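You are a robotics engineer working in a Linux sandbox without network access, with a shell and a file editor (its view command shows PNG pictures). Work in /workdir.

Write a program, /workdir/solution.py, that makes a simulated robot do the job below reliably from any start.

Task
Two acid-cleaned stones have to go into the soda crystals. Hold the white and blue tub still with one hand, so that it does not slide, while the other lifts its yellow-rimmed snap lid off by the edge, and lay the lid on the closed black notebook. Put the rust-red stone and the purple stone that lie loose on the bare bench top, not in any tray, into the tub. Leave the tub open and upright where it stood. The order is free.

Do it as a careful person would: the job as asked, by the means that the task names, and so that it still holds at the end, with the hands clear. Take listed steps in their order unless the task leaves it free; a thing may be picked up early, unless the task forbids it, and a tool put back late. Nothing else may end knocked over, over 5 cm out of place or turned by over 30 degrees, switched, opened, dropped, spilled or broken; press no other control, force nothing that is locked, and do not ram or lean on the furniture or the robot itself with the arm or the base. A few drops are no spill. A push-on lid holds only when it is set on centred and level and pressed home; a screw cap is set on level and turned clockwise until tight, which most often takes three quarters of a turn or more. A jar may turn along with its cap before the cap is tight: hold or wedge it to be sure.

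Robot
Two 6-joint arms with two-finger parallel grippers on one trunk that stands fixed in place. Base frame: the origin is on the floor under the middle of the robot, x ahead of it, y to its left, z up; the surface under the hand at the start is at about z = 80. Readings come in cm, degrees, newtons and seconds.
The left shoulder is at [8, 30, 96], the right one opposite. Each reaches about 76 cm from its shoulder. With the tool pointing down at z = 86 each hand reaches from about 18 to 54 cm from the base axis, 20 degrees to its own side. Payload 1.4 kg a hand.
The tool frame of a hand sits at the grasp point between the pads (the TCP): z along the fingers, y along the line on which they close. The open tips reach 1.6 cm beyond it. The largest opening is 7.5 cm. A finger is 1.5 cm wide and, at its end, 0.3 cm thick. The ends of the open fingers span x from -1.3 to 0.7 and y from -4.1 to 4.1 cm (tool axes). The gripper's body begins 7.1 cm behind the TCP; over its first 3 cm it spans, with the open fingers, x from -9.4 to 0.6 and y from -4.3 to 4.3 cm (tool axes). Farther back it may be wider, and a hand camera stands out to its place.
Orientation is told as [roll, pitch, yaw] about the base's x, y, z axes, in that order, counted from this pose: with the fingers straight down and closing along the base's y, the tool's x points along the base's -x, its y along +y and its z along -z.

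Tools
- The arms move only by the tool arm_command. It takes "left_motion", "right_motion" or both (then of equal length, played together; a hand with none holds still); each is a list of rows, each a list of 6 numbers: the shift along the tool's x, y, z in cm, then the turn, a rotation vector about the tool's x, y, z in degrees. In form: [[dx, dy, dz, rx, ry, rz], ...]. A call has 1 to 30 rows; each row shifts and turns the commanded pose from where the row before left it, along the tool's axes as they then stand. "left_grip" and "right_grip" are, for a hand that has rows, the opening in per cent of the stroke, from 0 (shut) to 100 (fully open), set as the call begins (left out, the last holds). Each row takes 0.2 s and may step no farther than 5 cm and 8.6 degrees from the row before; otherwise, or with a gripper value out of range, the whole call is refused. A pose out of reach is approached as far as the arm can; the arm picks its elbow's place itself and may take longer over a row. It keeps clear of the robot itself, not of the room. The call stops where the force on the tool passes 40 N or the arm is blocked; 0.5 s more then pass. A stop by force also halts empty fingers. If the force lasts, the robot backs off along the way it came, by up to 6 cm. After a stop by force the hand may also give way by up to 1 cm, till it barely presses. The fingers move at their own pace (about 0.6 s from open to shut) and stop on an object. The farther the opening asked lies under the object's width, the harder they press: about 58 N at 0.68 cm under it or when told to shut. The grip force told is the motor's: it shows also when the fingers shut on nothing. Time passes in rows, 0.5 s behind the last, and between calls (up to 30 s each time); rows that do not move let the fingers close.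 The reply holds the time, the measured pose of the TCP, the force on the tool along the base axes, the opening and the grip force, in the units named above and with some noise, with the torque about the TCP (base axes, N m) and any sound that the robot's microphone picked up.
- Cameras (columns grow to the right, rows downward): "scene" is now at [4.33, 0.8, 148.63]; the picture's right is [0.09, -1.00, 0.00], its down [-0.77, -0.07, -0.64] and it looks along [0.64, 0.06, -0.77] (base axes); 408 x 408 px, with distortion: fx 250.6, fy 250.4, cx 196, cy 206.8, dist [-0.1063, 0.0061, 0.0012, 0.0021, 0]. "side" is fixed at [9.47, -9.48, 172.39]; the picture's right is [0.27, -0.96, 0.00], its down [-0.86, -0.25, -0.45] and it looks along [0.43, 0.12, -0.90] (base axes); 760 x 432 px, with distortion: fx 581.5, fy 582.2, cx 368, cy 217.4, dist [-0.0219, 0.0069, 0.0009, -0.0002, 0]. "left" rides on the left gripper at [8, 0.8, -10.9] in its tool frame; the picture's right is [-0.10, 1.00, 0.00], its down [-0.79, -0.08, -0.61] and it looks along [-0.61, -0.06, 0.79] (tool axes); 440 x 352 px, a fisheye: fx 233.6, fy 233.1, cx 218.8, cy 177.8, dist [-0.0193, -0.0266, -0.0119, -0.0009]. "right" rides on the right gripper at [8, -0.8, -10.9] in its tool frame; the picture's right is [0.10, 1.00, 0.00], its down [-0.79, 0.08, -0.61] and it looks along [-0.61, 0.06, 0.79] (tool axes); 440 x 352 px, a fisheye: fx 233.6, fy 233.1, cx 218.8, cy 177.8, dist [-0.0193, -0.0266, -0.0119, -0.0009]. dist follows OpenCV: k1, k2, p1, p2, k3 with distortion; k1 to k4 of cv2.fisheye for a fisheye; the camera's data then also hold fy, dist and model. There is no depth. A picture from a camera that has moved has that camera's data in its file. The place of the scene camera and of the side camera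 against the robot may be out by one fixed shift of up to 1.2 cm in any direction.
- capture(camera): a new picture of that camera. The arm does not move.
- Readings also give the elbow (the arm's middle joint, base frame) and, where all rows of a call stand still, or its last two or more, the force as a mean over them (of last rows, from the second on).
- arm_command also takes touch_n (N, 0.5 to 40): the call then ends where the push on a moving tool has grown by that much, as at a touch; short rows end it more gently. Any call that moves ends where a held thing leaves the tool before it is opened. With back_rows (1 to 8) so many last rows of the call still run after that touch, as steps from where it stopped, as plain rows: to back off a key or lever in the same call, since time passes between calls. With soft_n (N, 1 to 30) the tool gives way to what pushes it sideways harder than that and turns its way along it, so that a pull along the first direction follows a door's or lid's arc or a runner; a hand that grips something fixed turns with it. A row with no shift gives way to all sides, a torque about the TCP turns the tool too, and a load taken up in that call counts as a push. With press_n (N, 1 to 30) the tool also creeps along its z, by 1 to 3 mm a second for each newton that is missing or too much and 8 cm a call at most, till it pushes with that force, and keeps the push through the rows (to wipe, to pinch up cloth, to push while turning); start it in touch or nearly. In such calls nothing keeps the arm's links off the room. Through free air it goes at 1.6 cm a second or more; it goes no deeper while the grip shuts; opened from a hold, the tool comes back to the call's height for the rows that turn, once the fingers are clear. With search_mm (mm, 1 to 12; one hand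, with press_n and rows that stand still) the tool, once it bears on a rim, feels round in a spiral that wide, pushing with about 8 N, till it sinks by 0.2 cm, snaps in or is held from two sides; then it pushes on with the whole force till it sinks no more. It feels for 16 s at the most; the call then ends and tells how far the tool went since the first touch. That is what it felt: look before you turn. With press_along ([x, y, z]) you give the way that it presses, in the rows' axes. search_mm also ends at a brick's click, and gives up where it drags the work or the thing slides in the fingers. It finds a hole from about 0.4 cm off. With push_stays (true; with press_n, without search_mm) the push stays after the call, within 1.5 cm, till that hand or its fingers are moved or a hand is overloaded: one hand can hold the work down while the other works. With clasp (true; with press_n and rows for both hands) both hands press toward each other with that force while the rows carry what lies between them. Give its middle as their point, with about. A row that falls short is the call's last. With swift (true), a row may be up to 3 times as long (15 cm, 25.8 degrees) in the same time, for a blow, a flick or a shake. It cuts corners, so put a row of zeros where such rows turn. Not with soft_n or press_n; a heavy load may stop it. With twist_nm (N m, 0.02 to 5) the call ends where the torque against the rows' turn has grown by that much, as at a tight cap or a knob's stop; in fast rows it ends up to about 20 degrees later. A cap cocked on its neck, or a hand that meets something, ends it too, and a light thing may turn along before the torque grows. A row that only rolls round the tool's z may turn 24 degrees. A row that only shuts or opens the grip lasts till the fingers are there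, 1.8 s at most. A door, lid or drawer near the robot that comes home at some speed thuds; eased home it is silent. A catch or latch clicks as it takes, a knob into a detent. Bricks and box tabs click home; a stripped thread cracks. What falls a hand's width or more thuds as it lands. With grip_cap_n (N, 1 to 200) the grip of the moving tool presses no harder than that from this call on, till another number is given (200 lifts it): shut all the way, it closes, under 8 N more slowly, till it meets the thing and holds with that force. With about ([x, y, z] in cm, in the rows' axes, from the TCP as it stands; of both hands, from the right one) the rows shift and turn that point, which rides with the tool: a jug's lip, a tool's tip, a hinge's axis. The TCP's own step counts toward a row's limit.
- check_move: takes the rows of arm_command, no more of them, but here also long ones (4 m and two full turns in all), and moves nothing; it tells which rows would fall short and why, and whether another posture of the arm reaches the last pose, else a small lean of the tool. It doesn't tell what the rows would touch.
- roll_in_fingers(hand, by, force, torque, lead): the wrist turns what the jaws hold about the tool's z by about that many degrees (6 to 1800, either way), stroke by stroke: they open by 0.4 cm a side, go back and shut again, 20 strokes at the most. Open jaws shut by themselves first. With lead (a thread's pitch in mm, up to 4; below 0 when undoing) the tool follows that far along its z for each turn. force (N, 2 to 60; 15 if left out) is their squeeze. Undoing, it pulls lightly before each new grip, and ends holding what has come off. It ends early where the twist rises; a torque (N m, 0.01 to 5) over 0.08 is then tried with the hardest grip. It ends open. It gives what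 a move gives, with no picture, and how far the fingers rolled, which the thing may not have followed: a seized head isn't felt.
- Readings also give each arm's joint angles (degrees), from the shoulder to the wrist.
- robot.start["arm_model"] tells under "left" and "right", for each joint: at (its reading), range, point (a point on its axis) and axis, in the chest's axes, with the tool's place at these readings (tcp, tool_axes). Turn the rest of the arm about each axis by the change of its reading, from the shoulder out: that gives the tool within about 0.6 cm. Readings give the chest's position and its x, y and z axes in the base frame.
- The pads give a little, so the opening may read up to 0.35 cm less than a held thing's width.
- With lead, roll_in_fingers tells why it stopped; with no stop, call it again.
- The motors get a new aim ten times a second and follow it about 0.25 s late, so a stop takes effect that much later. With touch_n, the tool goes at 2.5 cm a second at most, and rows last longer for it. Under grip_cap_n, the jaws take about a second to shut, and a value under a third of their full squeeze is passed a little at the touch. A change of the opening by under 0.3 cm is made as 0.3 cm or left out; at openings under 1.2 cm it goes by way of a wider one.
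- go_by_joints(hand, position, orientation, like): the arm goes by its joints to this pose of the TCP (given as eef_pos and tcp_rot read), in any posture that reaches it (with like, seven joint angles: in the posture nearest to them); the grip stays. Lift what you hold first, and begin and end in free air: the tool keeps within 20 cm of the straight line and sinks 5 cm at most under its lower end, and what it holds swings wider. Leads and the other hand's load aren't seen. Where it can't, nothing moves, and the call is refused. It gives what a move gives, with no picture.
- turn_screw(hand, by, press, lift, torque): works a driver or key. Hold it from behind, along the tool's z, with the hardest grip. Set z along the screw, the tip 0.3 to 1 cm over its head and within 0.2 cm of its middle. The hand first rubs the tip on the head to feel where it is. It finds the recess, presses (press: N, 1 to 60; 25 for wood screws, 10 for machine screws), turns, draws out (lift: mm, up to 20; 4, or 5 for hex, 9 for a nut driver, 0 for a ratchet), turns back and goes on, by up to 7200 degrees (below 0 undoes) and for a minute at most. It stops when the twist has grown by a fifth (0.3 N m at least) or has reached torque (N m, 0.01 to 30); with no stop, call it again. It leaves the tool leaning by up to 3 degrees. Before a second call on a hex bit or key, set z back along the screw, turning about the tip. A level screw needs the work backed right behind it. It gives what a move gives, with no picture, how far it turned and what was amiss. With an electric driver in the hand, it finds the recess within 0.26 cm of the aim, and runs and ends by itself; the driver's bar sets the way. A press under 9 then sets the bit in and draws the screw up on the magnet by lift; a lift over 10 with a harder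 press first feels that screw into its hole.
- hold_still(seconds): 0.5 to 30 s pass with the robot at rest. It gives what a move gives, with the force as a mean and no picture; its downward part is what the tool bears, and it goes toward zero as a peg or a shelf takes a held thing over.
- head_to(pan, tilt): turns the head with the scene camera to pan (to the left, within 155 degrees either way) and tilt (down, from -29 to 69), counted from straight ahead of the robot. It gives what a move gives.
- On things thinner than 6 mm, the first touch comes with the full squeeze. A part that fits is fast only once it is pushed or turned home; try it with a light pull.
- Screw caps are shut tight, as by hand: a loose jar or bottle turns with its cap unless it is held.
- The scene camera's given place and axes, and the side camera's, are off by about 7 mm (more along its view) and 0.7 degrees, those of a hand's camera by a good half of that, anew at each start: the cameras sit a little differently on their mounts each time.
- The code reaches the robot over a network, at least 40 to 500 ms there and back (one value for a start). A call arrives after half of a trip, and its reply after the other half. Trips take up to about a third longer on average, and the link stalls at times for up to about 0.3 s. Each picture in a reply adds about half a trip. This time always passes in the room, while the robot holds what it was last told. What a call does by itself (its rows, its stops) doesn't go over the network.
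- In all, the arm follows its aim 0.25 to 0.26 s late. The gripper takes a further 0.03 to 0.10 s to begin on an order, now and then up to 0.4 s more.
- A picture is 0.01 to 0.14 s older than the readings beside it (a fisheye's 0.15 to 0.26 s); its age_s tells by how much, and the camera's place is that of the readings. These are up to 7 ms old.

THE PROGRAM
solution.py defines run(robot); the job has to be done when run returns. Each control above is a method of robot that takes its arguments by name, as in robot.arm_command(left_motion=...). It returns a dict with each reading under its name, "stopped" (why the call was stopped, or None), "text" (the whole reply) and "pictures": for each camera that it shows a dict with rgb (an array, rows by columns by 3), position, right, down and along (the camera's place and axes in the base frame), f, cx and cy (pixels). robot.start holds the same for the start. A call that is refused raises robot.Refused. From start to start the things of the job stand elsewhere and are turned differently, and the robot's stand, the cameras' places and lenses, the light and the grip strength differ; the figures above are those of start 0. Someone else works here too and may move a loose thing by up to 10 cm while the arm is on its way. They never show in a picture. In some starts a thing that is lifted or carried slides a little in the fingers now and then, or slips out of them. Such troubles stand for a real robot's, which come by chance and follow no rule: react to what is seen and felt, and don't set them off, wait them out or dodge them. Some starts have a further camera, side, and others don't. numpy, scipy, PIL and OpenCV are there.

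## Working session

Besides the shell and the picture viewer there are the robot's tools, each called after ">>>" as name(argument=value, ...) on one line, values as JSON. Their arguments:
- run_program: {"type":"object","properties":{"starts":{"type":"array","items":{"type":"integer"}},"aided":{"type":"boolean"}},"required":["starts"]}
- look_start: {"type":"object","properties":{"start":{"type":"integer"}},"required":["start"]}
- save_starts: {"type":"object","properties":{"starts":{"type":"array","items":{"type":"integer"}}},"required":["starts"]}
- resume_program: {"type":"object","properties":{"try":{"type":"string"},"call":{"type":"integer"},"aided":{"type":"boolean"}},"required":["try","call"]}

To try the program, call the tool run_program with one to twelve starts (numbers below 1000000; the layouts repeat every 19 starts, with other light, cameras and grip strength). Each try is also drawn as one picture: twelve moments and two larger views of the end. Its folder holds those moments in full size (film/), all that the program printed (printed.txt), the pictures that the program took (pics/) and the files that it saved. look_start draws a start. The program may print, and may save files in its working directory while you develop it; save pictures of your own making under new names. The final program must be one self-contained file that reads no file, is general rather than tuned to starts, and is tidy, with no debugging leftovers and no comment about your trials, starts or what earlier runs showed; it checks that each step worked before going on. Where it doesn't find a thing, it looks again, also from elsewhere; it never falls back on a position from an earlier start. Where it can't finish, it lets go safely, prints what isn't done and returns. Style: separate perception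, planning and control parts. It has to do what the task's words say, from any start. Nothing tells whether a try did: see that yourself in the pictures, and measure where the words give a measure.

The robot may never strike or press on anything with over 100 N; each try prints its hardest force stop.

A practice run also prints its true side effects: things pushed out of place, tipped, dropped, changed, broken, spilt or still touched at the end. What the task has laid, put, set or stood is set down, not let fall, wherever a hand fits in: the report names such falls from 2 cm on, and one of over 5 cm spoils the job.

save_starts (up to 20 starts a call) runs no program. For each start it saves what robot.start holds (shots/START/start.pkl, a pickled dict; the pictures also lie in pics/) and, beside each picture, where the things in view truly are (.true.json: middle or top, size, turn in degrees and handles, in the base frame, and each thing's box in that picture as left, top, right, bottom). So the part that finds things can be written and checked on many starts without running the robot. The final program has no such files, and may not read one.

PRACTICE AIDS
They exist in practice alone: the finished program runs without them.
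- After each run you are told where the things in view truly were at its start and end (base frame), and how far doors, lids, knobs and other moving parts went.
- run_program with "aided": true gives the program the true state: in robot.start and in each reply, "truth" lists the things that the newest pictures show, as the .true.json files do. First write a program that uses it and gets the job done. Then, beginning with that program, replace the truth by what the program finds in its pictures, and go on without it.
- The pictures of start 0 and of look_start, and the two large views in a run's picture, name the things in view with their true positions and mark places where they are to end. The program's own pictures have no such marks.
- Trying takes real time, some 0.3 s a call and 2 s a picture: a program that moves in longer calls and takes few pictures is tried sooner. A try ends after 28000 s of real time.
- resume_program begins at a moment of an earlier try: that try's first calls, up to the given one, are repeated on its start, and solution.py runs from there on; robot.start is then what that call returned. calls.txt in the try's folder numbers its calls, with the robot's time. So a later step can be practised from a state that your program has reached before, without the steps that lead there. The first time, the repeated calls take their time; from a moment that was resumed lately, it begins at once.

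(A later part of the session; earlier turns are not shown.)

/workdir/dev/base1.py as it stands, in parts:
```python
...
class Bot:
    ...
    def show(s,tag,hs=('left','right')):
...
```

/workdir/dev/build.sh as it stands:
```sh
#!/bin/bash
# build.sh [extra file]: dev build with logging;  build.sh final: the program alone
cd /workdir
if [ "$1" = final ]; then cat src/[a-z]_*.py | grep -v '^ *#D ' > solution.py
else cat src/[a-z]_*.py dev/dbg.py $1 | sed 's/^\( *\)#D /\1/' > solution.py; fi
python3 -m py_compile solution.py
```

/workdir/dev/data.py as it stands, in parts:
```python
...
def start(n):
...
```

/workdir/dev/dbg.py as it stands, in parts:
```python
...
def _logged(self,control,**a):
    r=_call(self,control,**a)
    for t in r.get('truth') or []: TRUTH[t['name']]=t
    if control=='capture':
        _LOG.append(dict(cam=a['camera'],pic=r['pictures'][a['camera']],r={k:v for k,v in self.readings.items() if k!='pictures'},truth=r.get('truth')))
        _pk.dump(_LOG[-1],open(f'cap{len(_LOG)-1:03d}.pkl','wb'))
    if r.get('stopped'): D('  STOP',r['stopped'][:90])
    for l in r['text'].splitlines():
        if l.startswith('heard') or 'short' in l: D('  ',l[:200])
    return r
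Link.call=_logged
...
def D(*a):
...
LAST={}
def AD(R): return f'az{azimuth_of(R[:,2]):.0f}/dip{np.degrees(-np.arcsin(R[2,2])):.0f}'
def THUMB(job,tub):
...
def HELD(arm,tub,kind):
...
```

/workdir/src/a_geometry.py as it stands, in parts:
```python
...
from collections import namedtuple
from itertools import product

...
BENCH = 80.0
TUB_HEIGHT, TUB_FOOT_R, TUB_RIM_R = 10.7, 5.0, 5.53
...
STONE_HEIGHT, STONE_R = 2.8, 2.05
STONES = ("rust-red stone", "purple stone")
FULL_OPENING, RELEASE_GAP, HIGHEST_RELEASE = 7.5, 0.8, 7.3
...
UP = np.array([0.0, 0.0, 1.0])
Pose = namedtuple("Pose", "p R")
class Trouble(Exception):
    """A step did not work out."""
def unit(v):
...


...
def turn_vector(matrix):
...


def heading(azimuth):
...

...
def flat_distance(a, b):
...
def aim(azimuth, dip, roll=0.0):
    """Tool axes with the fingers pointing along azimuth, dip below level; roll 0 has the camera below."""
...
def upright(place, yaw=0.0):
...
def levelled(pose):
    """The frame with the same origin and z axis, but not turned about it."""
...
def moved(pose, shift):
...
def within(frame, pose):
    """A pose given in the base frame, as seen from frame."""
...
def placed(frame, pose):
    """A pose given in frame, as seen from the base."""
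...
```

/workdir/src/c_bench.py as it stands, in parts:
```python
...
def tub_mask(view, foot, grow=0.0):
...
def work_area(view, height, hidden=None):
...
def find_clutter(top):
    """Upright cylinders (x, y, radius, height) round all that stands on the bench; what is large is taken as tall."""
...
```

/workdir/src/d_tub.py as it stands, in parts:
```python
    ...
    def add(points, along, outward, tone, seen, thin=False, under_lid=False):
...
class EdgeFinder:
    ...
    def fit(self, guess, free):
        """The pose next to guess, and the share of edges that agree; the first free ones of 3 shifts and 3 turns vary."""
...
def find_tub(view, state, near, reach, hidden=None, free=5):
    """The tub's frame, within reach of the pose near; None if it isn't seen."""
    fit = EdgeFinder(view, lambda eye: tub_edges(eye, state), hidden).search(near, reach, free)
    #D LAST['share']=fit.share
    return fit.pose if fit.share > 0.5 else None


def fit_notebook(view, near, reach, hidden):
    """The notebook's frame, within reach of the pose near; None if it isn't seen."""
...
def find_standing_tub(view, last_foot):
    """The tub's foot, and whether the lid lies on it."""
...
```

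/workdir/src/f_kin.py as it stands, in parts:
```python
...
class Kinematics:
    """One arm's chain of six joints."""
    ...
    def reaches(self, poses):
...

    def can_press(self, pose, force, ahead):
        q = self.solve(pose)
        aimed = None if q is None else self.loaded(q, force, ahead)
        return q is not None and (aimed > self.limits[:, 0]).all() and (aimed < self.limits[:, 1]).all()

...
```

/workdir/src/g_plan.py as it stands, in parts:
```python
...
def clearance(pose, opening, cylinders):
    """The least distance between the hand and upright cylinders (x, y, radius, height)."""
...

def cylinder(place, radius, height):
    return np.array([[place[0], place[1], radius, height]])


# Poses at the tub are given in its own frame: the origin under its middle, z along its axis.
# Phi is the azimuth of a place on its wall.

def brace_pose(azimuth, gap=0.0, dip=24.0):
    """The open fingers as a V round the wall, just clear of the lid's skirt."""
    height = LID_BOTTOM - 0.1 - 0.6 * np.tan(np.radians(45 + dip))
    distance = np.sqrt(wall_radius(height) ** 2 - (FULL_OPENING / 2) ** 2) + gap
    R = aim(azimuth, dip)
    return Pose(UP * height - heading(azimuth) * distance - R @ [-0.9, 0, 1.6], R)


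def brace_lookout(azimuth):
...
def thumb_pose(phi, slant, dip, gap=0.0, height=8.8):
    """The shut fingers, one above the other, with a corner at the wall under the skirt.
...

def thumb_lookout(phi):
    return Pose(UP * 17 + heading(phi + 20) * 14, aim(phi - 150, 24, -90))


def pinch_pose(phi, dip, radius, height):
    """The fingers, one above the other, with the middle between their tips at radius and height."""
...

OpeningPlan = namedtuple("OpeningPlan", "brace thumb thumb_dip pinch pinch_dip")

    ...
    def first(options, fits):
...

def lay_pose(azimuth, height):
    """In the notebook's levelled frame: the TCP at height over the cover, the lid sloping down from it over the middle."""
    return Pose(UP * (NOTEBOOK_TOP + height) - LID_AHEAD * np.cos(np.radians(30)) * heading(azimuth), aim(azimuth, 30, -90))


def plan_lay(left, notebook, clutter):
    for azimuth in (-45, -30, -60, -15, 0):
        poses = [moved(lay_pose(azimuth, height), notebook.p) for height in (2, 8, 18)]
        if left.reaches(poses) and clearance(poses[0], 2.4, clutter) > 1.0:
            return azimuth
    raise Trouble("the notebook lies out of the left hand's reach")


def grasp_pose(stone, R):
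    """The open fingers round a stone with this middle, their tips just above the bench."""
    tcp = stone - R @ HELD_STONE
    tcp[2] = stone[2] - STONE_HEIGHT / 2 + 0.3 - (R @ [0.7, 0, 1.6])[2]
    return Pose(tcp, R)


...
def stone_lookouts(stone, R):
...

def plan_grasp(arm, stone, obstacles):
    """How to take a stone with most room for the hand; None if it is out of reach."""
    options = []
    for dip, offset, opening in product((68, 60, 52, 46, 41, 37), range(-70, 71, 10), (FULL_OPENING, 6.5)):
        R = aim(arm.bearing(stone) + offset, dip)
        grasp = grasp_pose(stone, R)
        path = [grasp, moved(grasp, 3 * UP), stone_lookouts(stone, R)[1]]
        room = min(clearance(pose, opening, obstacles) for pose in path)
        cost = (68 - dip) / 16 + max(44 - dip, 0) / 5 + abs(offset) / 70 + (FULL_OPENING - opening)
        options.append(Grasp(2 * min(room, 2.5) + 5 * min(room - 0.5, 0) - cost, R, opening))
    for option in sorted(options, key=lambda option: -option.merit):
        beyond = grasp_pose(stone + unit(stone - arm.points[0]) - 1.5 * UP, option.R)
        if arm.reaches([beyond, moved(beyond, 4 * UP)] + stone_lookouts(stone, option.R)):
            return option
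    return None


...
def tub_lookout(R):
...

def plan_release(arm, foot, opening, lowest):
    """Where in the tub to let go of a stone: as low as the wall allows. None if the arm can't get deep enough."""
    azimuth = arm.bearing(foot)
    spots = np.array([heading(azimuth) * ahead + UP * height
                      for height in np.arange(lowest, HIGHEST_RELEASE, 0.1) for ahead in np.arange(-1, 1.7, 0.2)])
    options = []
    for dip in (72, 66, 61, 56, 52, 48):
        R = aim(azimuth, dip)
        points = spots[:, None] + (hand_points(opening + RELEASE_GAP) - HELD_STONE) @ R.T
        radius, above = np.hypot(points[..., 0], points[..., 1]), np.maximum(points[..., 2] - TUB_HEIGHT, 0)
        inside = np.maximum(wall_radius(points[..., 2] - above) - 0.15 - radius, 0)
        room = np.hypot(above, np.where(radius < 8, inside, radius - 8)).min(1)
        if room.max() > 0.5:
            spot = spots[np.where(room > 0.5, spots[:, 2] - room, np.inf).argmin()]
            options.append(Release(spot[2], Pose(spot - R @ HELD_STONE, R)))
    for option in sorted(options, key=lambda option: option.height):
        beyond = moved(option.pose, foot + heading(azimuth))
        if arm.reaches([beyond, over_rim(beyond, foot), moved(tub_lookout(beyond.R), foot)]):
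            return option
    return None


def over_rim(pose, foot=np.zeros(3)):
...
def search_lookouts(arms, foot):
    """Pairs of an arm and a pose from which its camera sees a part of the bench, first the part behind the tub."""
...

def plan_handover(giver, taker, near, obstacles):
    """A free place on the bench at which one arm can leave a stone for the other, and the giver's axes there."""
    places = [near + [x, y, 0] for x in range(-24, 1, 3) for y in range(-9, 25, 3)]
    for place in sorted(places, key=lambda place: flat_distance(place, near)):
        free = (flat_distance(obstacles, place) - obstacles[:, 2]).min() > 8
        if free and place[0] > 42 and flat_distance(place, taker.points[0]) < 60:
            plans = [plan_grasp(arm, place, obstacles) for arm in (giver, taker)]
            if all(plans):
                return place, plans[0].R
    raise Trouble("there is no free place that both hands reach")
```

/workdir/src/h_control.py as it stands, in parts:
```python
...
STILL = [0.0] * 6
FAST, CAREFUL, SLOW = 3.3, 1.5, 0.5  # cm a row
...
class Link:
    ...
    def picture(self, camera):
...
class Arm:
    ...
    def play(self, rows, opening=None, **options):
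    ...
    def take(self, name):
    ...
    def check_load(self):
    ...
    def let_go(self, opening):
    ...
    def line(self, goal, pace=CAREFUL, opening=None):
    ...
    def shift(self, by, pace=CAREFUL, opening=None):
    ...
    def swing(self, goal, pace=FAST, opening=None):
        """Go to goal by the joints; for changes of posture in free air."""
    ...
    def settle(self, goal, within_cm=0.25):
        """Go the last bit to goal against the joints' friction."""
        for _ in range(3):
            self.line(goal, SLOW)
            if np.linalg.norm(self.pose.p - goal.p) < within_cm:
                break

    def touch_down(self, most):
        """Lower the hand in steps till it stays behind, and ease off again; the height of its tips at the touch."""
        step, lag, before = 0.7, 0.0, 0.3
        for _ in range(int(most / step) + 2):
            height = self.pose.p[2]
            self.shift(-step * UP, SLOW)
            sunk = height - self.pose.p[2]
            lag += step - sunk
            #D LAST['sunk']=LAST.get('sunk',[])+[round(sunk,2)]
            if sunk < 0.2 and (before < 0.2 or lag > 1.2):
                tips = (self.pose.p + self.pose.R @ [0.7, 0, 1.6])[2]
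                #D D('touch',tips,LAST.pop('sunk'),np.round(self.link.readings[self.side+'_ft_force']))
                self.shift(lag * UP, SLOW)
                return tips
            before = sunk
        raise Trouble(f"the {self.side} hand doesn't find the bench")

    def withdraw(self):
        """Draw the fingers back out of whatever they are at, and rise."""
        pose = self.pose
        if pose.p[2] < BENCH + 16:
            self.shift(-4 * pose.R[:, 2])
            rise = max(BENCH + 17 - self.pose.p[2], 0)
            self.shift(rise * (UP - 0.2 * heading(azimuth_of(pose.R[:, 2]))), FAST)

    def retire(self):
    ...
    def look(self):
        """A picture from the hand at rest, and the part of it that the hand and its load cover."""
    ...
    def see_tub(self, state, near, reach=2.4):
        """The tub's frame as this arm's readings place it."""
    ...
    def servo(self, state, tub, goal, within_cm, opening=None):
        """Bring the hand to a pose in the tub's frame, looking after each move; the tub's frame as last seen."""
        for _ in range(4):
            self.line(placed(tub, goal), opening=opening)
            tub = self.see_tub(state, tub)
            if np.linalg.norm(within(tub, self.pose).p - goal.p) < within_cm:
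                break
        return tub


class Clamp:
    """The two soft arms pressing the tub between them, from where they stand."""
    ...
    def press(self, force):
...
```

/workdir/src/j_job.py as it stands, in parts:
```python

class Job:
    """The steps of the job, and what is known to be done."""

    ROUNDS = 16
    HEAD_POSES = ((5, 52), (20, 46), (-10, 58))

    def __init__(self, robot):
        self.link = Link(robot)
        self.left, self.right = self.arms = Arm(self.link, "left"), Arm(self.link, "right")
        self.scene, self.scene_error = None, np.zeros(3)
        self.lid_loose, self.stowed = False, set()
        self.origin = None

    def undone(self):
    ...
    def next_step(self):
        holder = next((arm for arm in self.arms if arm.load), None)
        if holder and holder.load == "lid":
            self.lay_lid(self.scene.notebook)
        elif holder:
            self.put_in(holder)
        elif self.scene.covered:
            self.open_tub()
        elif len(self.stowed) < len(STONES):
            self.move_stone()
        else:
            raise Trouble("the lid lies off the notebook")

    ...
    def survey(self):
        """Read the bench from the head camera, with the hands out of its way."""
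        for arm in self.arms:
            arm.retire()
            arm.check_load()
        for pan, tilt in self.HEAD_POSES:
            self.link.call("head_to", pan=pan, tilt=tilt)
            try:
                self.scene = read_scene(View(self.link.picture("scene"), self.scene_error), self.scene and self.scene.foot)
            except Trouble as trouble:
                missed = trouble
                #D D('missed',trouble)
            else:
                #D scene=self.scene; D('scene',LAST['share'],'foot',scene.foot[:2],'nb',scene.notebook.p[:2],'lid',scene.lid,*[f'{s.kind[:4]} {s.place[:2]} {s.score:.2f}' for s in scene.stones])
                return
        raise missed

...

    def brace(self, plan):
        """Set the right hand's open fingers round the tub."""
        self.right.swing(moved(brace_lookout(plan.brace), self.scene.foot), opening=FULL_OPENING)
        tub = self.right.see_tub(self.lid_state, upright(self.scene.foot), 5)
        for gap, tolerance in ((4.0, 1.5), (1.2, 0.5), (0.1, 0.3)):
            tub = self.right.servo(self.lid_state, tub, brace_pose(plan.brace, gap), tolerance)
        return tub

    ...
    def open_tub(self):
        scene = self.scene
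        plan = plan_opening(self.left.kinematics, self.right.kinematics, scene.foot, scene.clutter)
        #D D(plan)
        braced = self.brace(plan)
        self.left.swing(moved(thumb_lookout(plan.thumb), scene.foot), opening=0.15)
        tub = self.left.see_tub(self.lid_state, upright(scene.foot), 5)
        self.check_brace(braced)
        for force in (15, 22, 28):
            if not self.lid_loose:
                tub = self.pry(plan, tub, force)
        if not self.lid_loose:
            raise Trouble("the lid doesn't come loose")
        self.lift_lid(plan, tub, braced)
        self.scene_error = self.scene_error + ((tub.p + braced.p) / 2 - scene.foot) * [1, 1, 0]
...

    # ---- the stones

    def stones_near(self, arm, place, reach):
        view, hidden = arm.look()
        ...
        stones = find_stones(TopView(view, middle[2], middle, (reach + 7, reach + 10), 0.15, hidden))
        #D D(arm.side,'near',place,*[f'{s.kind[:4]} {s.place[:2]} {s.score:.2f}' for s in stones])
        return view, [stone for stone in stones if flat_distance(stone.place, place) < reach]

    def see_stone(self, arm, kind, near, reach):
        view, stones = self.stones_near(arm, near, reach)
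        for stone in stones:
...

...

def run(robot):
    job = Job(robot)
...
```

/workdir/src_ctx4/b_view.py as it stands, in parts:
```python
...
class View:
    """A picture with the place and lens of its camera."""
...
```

View /workdir/v/a.png

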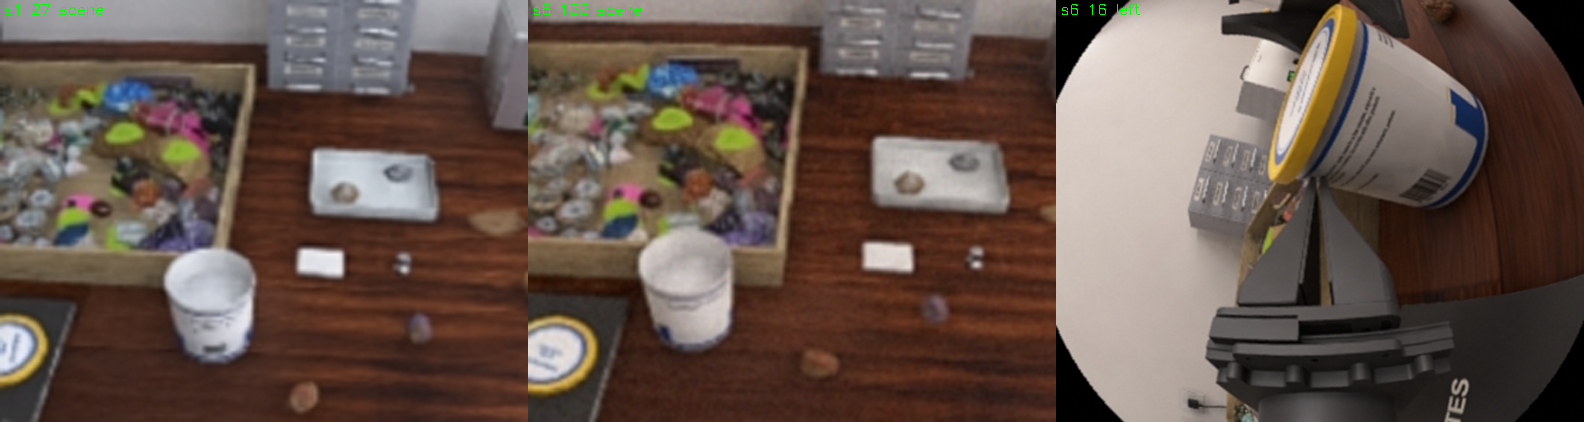

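```bash
cd /workdir && python3 - <<'E'
def sub(f,a,b):
    s=open(f).read(); assert s.count(a)==1,(f,a,s.count(a)); open(f,'w').write(s.replace(a,b))
def between(f,a,b,new):
    s=open(f).read(); i=s.index(a); j=s.index(b,i) if b else len(s); open(f,'w').write(s[:i]+new+s[j:])
g='src/g_plan.py'
sub(g,'(FULL_OPENING / 2) ** 2) + gap','(FULL_OPENING / 2) ** 2) + 0.34 + gap')
sub(g,'''def cylinder(place, radius, height):
    return np.array([[place[0], place[1], radius, height]])
''','''def cylinder(place, radius, height):
    return np.array([[place[0], place[1], radius, height]])


def shifted(cylinders, by):
    return cylinders + np.r_[by[:2], 0, 0]
''')
between(g,'OpeningPlan = ','def lay_pose','''Thumb = namedtuple("Thumb", "phi slant dip")
Pinch = namedtuple("Pinch", "phi dip")
OpeningPlan = namedtuple("OpeningPlan", "brace thumb pinch")


def plan_opening(left, right, left_foot, right_foot, clutter):
    """From where the right hand braces the tub, and where the left one pries and then pinches the lid.

    Each arm has its own reading of the tub's foot; the clutter is given from the foot."""
    def fits(pose, opening, more):
        return (clearance(moved(pose, BENCH * UP), opening, clutter) > 1.0
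                and left.reaches([moved(other, left_foot) for other in [pose] + more]))

    @cache
    def pries(thumb):
        pose = thumb_pose(*thumb)
        return (fits(pose, 2.0, [thumb_pose(*thumb, 3.0), thumb_lookout(thumb.phi)])
                and left.can_press(moved(pose, left_foot), -24 * heading(thumb.phi), np.zeros(3)))

    @cache
    def pinches(pinch):
        return fits(pinch_pose(*pinch, 5.5, 11), 2.6, [pinch_pose(*pinch, 9, 11), pinch_pose(*pinch, 9, 16)])

    @cache
    def braces(azimuth, phi):
        return (right.reaches([moved(pose, right_foot) for pose in (brace_pose(azimuth, 4), brace_lookout(azimuth))])
                and right.can_press(moved(brace_pose(azimuth), right_foot), 24 * heading(phi), 5.7 * heading(azimuth)))

    for slack, slant, dip, phi in product((12, 20, 32), (30, 45, 55), (8, 12, 16, 20), (92, 84, 100, 76, 68)):
        brace = next((azimuth for azimuth in range(phi, phi - slack - 1, -4) if braces(azimuth, phi)), None)
        if brace is not None and pries(Thumb(phi, slant, dip)):
            options = (Pinch(phi + more, pinch_dip) for pinch_dip in (8, 12, 16, 20) for more in (16, 8, 24, 0, 32, 40))
            pinch = next(filter(pinches, options), None)
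            if pinch:
                return OpeningPlan(brace, Thumb(phi, slant, dip), pinch)
    raise Trouble("the tub stands where the two hands can't take it between them")


''')
between(g,'def plan_lay','def grasp_pose','''def plan_lay(left, notebook, clutter):
    """The azimuth from which the left hand lays the lid down with most room."""
    def merit(azimuth):
        return min(clearance(moved(lay_pose(azimuth, 2), notebook.p), 2.4, clutter), 3) - abs(azimuth + 45) / 60

    for azimuth in sorted(range(-75, 16, 15), key=merit, reverse=True):
        if left.reaches([moved(lay_pose(azimuth, height), notebook.p) for height in (2, 8, 18)]):
            return azimuth
    raise Trouble("the notebook lies out of the left hand's reach")


''')
sub(g,'STONE_HEIGHT / 2 + 0.3 -','STONE_HEIGHT / 2 + 0.1 -')
sub(g,'''def plan_grasp(arm, stone, obstacles):
    """How to take a stone with most room for the hand; None if it is out of reach."""''','''def plan_grasp(arm, stone, obstacles, tried=()):
    """How to take a stone with most room for the hand, unlike the tool axes tried; None if it is out of reach."""''')
sub(g,'''(FULL_OPENING - opening)
''','''(FULL_OPENING - opening)
        cost += 2 * sum(np.linalg.norm(turn_vector(R.T @ other)) < 0.4 for other in tried)
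''')
sub(g,'stone + unit(stone - arm.points[0]) - 1.5 * UP','stone + 1.3 * unit(stone - arm.points[0]) - 1.5 * UP')
sub(g,'moved(beyond, 4 * UP)]','moved(beyond, 5 * UP)]')
sub(g,'''def plan_release(arm, foot, opening, lowest):
    """Where in the tub to let go of a stone: as low as the wall allows. None if the arm can't get deep enough."""''','''def plan_release(arm, foot, opening, lowest):
    """Where in the tub to let go of a stone: as low as the wall allows. None if the arm can't get inside."""''')
sub(g,'np.arange(lowest, HIGHEST_RELEASE, 0.1)','np.arange(lowest, TUB_HEIGHT - STONE_HEIGHT / 2, 0.1)')
sub(g,'for dip in (72, 66, 61, 56, 52, 48):','for dip in (72, 66, 61, 56, 52, 48, 44, 40, 35):')
between(g,'def plan_handover',None,'''def plan_handover(giver, taker, near, obstacles):
    """A free place on the bench at which one arm can leave a stone for the other, and the giver's axes there."""
    places = [np.array([x, y, near[2]]) for x in range(44, 62, 3) for y in range(-21, 25, 3)]
    for free in (12, 8):
        for place in sorted(places, key=lambda place: flat_distance(place, near) + flat_distance(place, taker.points[0]) * 1.5):
            if (flat_distance(obstacles, place) - obstacles[:, 2]).min() > free:
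                plans = [plan_grasp(arm, place, obstacles) for arm in (giver, taker)]
                if all(plans) and min(plan.merit for plan in plans) > 3:
                    return place, plans[0].R
    raise Trouble("there is no free place that both hands reach")
''')
sub('src/a_geometry.py','from itertools import product','from functools import cache\nfrom itertools import product')
sub('src/f_kin.py','''        return q is not None and (aimed > self.limits[:, 0]).all() and (aimed < self.limits[:, 1]).all()''','''        return q is not None and (aimed > self.limits[:, 0]).all() and (aimed < self.limits[:, 1]).all() and aimed[2] > 42''')
sub('src/f_kin.py','''    def can_press(self, pose, force, ahead):
''','''    def can_press(self, pose, force, ahead):
        """Whether the aim for that press lies within the joints' ranges and leaves the elbow bent."""
''')
h='src/h_control.py'
between(h,'    def touch_down','    def withdraw','''    def touch_down(self, most):
        """Lower the hand in steps till it stays behind, and ease off again; the height of its tips at the touch."""
        step, heights = 0.6, [self.pose.p[2]]
        for count in range(1, int(most / step) + 3):
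            self.shift(-step * UP, SLOW)
            heights.append(self.pose.p[2])
            if count > 1 and heights[-3] - heights[-1] < 0.25:
                tips = (self.pose.p + self.pose.R @ [0.7, 0, 1.6])[2]
                #D D('touch',tips,-np.diff(heights),np.round(self.link.readings[self.side+'_ft_force']))
                self.shift((count * step - heights[0] + heights[-1]) * UP, SLOW)
                return tips
        raise Trouble(f"the {self.side} hand doesn't find the bench")

''')
sub('src/d_tub.py','return fit.pose if fit.share > 0.5 else None','return fit.pose if fit.share > (0.5 if view.fisheye else 0.4) else None')
j='src/j_job.py'
sub(j,'''        self.origin = None
''','''        self.origin, self.tried, self.doubted, self.lost_over_tub = None, [], [], set()
''')
between(j,'    def brace(self','    # ---- the stones','''    def brace(self, plan, tub, gaps):
        """Set the right hand's open fingers round the tub."""
        for gap in gaps:
            tub = self.right.servo(self.lid_state, tub, brace_pose(plan.brace, gap), 0.3 * (1 + gap))
        return tub

    def pry(self, plan, tub, force):
        """Clamp the tub between the hands and spread the left fingers under the skirt, till the lid pops."""
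        left, outward = self.left, heading(plan.thumb.phi)
        for gap in (1.0, 0.05):
            tub = left.servo("shut", tub, thumb_pose(*plan.thumb, gap), 0.3, opening=0.15)
        clamp = Clamp(left, self.right, tub.R @ outward, plan.brace)
        self.link.sounds = ""
        try:
            for share in (0.25, 0.6, 1.0):
                clamp.press(share * force)
            clamped = left.see_tub("shut", tub)
            #D THUMB(self,clamped)
            if clamped.R[:, 2] @ tub.R[:, 2] < np.cos(np.radians(4)):
                raise Trouble("the tub leans between the hands")
            opening, upward = 0.06, np.sign(left.pose.R[2, 1])
            for wider in (0.6, 1.05, 1.45, 1.8, 2.15, 2.5):
                left.play([[0.0, float(upward * (wider - opening) / 4), 0.0, 0.0, 0.0, 0.0]] * 2 + [STILL] * 3, wider)
                opening = wider
                if "pop" in self.link.sounds:
                    break
            #D D('pried',self.link.sounds,force,opening)
        finally:
            clamp.press(5.0)
            clamp.press(-1.0)
            self.lid_loose = "pop" in self.link.sounds
            left.shift(2 * outward)
        return left.see_tub(self.lid_state, tub)

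    def lift_lid(self, pinch, tub, braced):
        """Pinch the loosened lid by its edge and lift it off."""
        left, outward = self.left, heading(pinch.phi)
        for radius, tolerance in ((7.2, 0.4), (5.55, 0.3)):
            tub = left.servo("ajar", tub, pinch_pose(*pinch, radius, 11.1), tolerance, opening=2.6)
        left.shift(-0.4 * outward, SLOW)
        left.take("lid")
        #D D('pinched',left.opening)
        left.shift(3.5 * UP, SLOW)
        #D self.right.see_tub('ajar',braced)
        left.shift(2.5 * UP + 3 * outward, SLOW)
        #D self.link.picture('left'); D('lifted',left.opening)
        left.check_load()

    def lay_lid(self, offset=0.0):
        """Lay the lid on the notebook, which the left hand expects at offset from where the head saw it."""
        left = self.left
        azimuth = plan_lay(left.kinematics, self.scene.notebook, self.scene.clutter)
        notebook = moved(self.scene.notebook, offset)
        left.swing(moved(lay_pose(azimuth, 18), notebook.p), CAREFUL)
        for height in (13, 9):
            left.line(placed(levelled(notebook), lay_pose(azimuth, height)))
            view, hidden = left.look()
            seen = fit_notebook(view, notebook, 8, hidden)
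            #D D('notebook',LAST['share'],azimuth,*([] if seen is None else [seen.p,np.degrees(seen.R[:2,2])]),left.opening)
            if seen is None and height == 13:
                raise Trouble("the notebook isn't where it was seen")
            notebook = seen or notebook
        left.line(placed(levelled(notebook), lay_pose(azimuth, 5.8)), SLOW)
        left.let_go(2.2)
        left.line(placed(levelled(notebook), lay_pose(azimuth, 2.3)), SLOW)
        #D self.link.picture('left'); D('low')
        left.shift(-3.5 * heading(azimuth), SLOW)

    def open_tub(self):
        left, right, foot = self.left, self.right, self.scene.foot
        clutter = shifted(self.scene.clutter, -foot)
        plan = plan_opening(left.kinematics, right.kinematics, foot, foot, clutter)
        right.swing(moved(brace_lookout(plan.brace), foot), opening=FULL_OPENING)
        left.swing(moved(thumb_lookout(plan.thumb.phi), foot), opening=0.15)
        tub, braced = (arm.see_tub(self.lid_state, upright(foot), 5.5) for arm in self.arms)
        plan = plan_opening(left.kinematics, right.kinematics, tub.p, braced.p, clutter)
        #D D(plan)
        braced = self.brace(plan, braced, (4.0, 1.2))
        tub = left.servo(self.lid_state, tub, thumb_pose(*plan.thumb, 3.0), 1.5)
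        for force in (17, 23, 28):
            braced = self.brace(plan, braced, (0.1,))
            if not self.lid_loose:
                tub = self.pry(plan, tub, force)
            if self.lid_loose:
                break
        else:
            raise Trouble("the lid doesn't come loose")
        self.lift_lid(plan.pinch, tub, braced)
        self.lay_lid((tub.p - foot) * [1, 1, 0])
        self.survey()
        self.scene_error = self.scene_error + ((tub.p + braced.p) / 2 - self.scene.foot) * [1, 1, 0]

''')
sub(j,'self.lay_lid(self.scene.notebook)','self.lay_lid()')
sub(j,"f'{s.kind[:4]} {s.place[:2]} {s.score:.2f}' for s in scene.stones]","f'{s.kind[:4]} {s.place[:2]} {s.score:.2f}' for s in scene.stones if s.kind]")
sub(j,"f'{s.kind[:4]} {s.place[:2]} {s.score:.2f}' for s in stones]","f'{str(s.kind)[:4]} {s.place[:2]} {s.score:.2f}' for s in stones if s.kind or s.score>.75]")
between(j,'    def see_stone','def run(','''    def see_stone(self, arm, kinds, near, reach):
        view, stones = self.stones_near(arm, near, reach)
        for stone in stones:
            if stone.kind in kinds:
                return view, stone.place
        raise Trouble(f"the {kinds[0]} isn't where it was seen")

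    def other(self, arm):
        return self.left if arm is self.right else self.right

    def release_for(self, arm, width):
        return plan_release(arm.kinematics, self.scene.foot, width, 5.6 if self.stowed else 4.4)

    def pick(self, arm, stone, grasp, obstacles):
        """Take a stone off the bench; the result is how far the arm's readings place it from the sighting."""
        self.other(arm).retire()
        arm.swing(stone_lookouts(stone.place, grasp.R)[0], opening=grasp.opening)
        try:
            view, place = self.see_stone(arm, [stone.kind], stone.place, 5.5)
        except Trouble:
            self.doubted.append(stone.place)
            self.tried.append(grasp.R)
            raise
        grasp = plan_grasp(arm.kinematics, place, shifted(obstacles, place - stone.place), self.tried) or grasp
        #D D('  regrasp',AD(grasp.R),grasp.opening,grasp.merit)
        self.tried.append(grasp.R)
        for pose in stone_lookouts(place, grasp.R):
            arm.line(pose, opening=grasp.opening)
        view, place = self.see_stone(arm, [stone.kind, None], place, 3.0)
        arm.line(moved(grasp_pose(place, grasp.R), 2.4 * UP))
        bench = arm.touch_down(5.5)
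        place = view.p + (place - view.p) * (bench + STONE_HEIGHT / 2 - view.p[2]) / (place[2] - view.p[2])
        arm.line(moved(grasp_pose(place, grasp.R), 0.5 * UP), SLOW)
        arm.settle(grasp_pose(place, grasp.R))
        #D self.link.picture(arm.side); D('at stone',arm.pose.p-grasp_pose(place, grasp.R).p)
        arm.take(stone.kind)
        self.origin = Pose(place, grasp.R)
        #D held = arm.opening
        arm.shift(3 * UP, SLOW)
        #D self.link.picture(arm.side); D('held',held,arm.opening)
        arm.check_load()
        self.tried = []
        for pose in stone_lookouts(place, grasp.R)[::-1]:
            arm.line(pose)
        return place - stone.place

    def put_in(self, arm):
        kind, release = arm.load, self.release_for(arm, arm.opening)
        if release is None:
            self.put_down(arm, *self.origin)
            raise Trouble(f"the {arm.side} hand can't get into the tub")
        arm.swing(moved(tub_lookout(release.pose.R), self.scene.foot), 2.2)
        tub = arm.see_tub("open", upright(self.scene.foot), 5.5)
        release = plan_release(arm.kinematics, tub.p, arm.opening, 5.6 if self.stowed else 4.4) or release
        #D D('release',release.height,release.pose.p,AD(release.pose.R))
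        above = over_rim(release.pose)
        self.lost_over_tub.add(kind)
        tub = arm.servo("open", tub, above, 0.4)
        #D HELD(arm,tub,kind)
        arm.line(placed(tub, release.pose), SLOW)
        #D tub=arm.see_tub('open',tub); D('in',within(tub,arm.pose).p-release.pose.p,arm.opening)
        arm.let_go(arm.opening + RELEASE_GAP + 0.2)
        self.stowed.add(kind)
        arm.line(placed(tub, above), SLOW)
        #D self.link.picture(arm.side); D('out')

    def put_down(self, arm, place, R):
        arm.swing(stone_lookouts(place, R)[0], 2.2)
        arm.line(moved(grasp_pose(place, R), 2.5 * UP))
        arm.touch_down(6.0)
        arm.let_go(FULL_OPENING)

    def options(self, sightings):
        """The ways to take the stones that are still to be moved, the best first."""
        def belief(stone):
            return stone.score - 0.3 * sum(flat_distance(place, stone.place) < 2.5 for place in self.doubted)

        scene, options = self.scene, []
        releases = {arm: self.release_for(arm, 3.8) for arm in self.arms}
        heights = {arm: release.height if release else np.inf for arm, release in releases.items()}
        for stone, arm in product(sightings, self.arms):
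            if stone.kind in set(STONES) - self.stowed and belief(stone) > 0.5:
                others = [cylinder(other.place, 2.4, 3.0) for other in scene.stones if flat_distance(other.place, stone.place) > 4]
                obstacles = np.vstack([scene.clutter[flat_distance(scene.clutter, stone.place) > 3.2],
                                       cylinder(scene.foot, TUB_RIM_R, TUB_HEIGHT)] + others)
                grasp = plan_grasp(arm.kinematics, stone.place, obstacles, self.tried)
                direct = heights[arm] <= max(HIGHEST_RELEASE, heights[self.other(arm)] + 1)
                if grasp:
                    merit = 15 * min(belief(stone), 0.85) + grasp.merit - (min(heights[arm], 9) if direct else 11)
                    options.append(Option(merit, stone, arm, grasp, obstacles, direct))
        return sorted(options, key=lambda option: -option.merit)

    def search(self):
        """Seek with the hands' cameras what the head camera doesn't show."""
        for arm, spot, pose in search_lookouts(self.arms, self.scene.foot):
            self.other(arm).retire()
            arm.swing(pose, opening=FULL_OPENING)
            options = self.options(self.stones_near(arm, spot, 15)[1])
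            if options:
                return options
        return []

    def move_stone(self):
        options = self.options(self.scene.stones) or self.search()
        if not options:
            self.stowed |= self.lost_over_tub
            self.doubted = []
            raise Trouble("no stone is found on the bench")
        _, stone, arm, grasp, obstacles, direct = options[0]
        self.lost_over_tub.discard(stone.kind)
        #D D('pick',stone.kind,arm.side,AD(grasp.R),grasp.opening,grasp.merit,'direct' if direct else 'relay')
        if direct:
            self.pick(arm, stone, grasp, obstacles)
            self.put_in(arm)
        else:
            place, R = plan_handover(arm.kinematics, self.other(arm).kinematics, stone.place, obstacles)
            #D D('handover',place,AD(R))
            self.put_down(arm, place + self.pick(arm, stone, grasp, obstacles), R)


''')
sub(j,'class Job:','Option = namedtuple("Option", "merit stone arm grasp obstacles direct")\n\n\nclass Job:')
sub(h,'''        for _ in range(4):
            self.line(placed(tub, goal), opening=opening)''','''        for _ in range(3):
            self.line(placed(tub, goal), opening=opening)''')
sub('dev/dbg.py',"    for l in r['text'].splitlines():\n        if l.startswith('heard') or 'short' in l: D('  ',l[:200])","    for l in r['text'].splitlines():\n        if 'short by' in l: D('  SHORT',l[:5],l[l.find('(')+1:][:90])\n        elif l.startswith('heard') and 'pop' not in l: D('  ',l[:100])")
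E
cat > dev/t26.py <<'E'
exec(open('/workdir/dev/lib.py').read())
import time
for n in list(range(19)):
    S,T=start(n); v=View(S['pictures']['scene']); foot,_=find_standing_tub(v,None); top=work_area(v,81.4,tub_mask(v,foot,.2))
    nb=np.array(T['notebook']['centre'])*[1,1,0]+UP*80+(foot-np.array(T['soda crystals tub']['centre']))*[1,1,0]
    cl=find_clutter(top); cl=cl[(cl[:,0]>nb[0]+12)|((abs(cl[:,1])<18)&(flat_distance(cl,foot)>8))]
    L,R=[Kinematics(S['arm_model'][s],np.array(S['chest position'])) for s in ('left','right')]
    t=time.time(); out=[]
    for d in (0,2):
        try: p=plan_opening(L,R,foot+d*unit(foot-L.points[0]),foot+d*unit(foot-R.points[0]),shifted(cl,-foot)); out.append((p.brace,tuple(p.thumb),tuple(p.pinch)))
        except Trouble: out.append(None)
    print(n,foot[:2].round(0),*out,[(r and round(float(r.height),1)) for r in (plan_release(a,foot,3.8,4.4) for a in (L,R))],f'{time.time()-t:.1f}s')
E
python3 dev/t26.py
```

```text
0 [45. 16.] (92, (92, 30, 8), (108, 8)) (92, (92, 30, 8), (108, 8)) [5.8, 7.6] 0.4s
1 [63. 11.] (72, (84, 30, 8), (100, 8)) (68, (84, 30, 8), (100, 8)) [7.6, None] 1.4s
2 [45.  1.] (92, (92, 30, 8), (108, 8)) (92, (92, 30, 8), (108, 8)) [5.8, 5.8] 0.1s
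3 [43. 14.] (92, (92, 30, 8), (108, 8)) (92, (92, 30, 8), (108, 8)) [5.8, 7.1] 0.1s
4 [54. 17.] (88, (92, 30, 8), (108, 8)) (84, (92, 30, 8), (108, 8)) [5.8, None] 0.2s
5 [52. 12.] (92, (92, 30, 8), (108, 8)) (88, (92, 30, 8), (108, 8)) [5.8, 8.0] 0.2s
6 [64. 15.] (68, (92, 30, 8), (108, 8)) (60, (92, 30, 8), (108, 8)) [7.6, None] 1.7s
7 [40.  9.] (92, (92, 30, 8), (108, 8)) (92, (92, 30, 8), (108, 8)) [5.8, 5.8] 0.1s
8 [49.  2.] (92, (92, 30, 8), (108, 8)) (92, (92, 30, 8), (108, 8)) [5.8, 6.1] 0.2s
9 [46. 21.] (92, (92, 30, 8), (108, 8)) (92, (92, 30, 8), (108, 8)) [5.8, 8.9] 0.2s
10 [51. 13.] (92, (92, 30, 8), (108, 8)) (92, (92, 30, 8), (108, 8)) [5.8, 8.0] 0.2s
11 [44. 14.] (92, (92, 30, 8), (108, 8)) (92, (92, 30, 8), (108, 8)) [5.8, 7.1] 0.1s
12 [43. 18.] (92, (92, 30, 8), (108, 8)) (92, (92, 30, 8), (108, 8)) [5.8, 8.0] 0.2s
13 [46.  1.] (92, (92, 30, 8), (108, 8)) (92, (92, 30, 8), (108, 8)) [5.8, 5.8] 0.1s
14 [41. 12.] (92, (92, 30, 8), (108, 8)) (92, (92, 30, 8), (108, 8)) [5.8, 6.1] 0.1s
15 [56.  8.] (88, (92, 30, 8), (108, 8)) (84, (92, 30, 8), (108, 8)) [6.1, 8.0] 0.2s
16 [43.  2.] (92, (92, 30, 8), (108, 8)) (92, (92, 30, 8), (108, 8)) [5.8, 5.8] 0.1s
17 [44. 13.] (92, (92, 30, 8), (108, 8)) (92, (92, 30, 8), (108, 8)) [5.8, 7.1] 0.1s
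18 [56. 15.] (84, (92, 30, 8), (108, 8)) (80, (92, 30, 8), (108, 8)) [5.8, None] 0.3s
```

```bash
cd /workdir && python3 - <<'E'
def sub(f,a,b):
    s=open(f).read(); assert s.count(a)==1,(f,a,s.count(a)); open(f,'w').write(s.replace(a,b))
g='src/g_plan.py'
sub(g,'''def thumb_lookout(phi):
    return Pose(UP * 17 + heading(phi + 20) * 14, aim(phi - 150, 24, -90))''','''def thumb_lookout(thumb):
    azimuth = thumb.phi - 180 + thumb.slant
    return Pose(UP * 17 - heading(azimuth - 10) * 14, aim(azimuth, 24, -90))''')
sub(g,'thumb_lookout(thumb.phi)','thumb_lookout(thumb)')
sub('src/j_job.py','thumb_lookout(plan.thumb.phi)','thumb_lookout(plan.thumb)')
E
python3 dev/t26.py | sed -n '2p;7p'
```

```text
1 [63. 11.] (72, (84, 30, 8), (100, 8)) (68, (76, 45, 8), (100, 8)) [7.6, None] 0.5s
6 [64. 15.] (68, (76, 55, 8), (108, 8)) (60, (76, 55, 8), (108, 8)) [7.6, None] 1.0s
```

```bash
cd /workdir && dev/build.sh && echo built
```

```text
built
```

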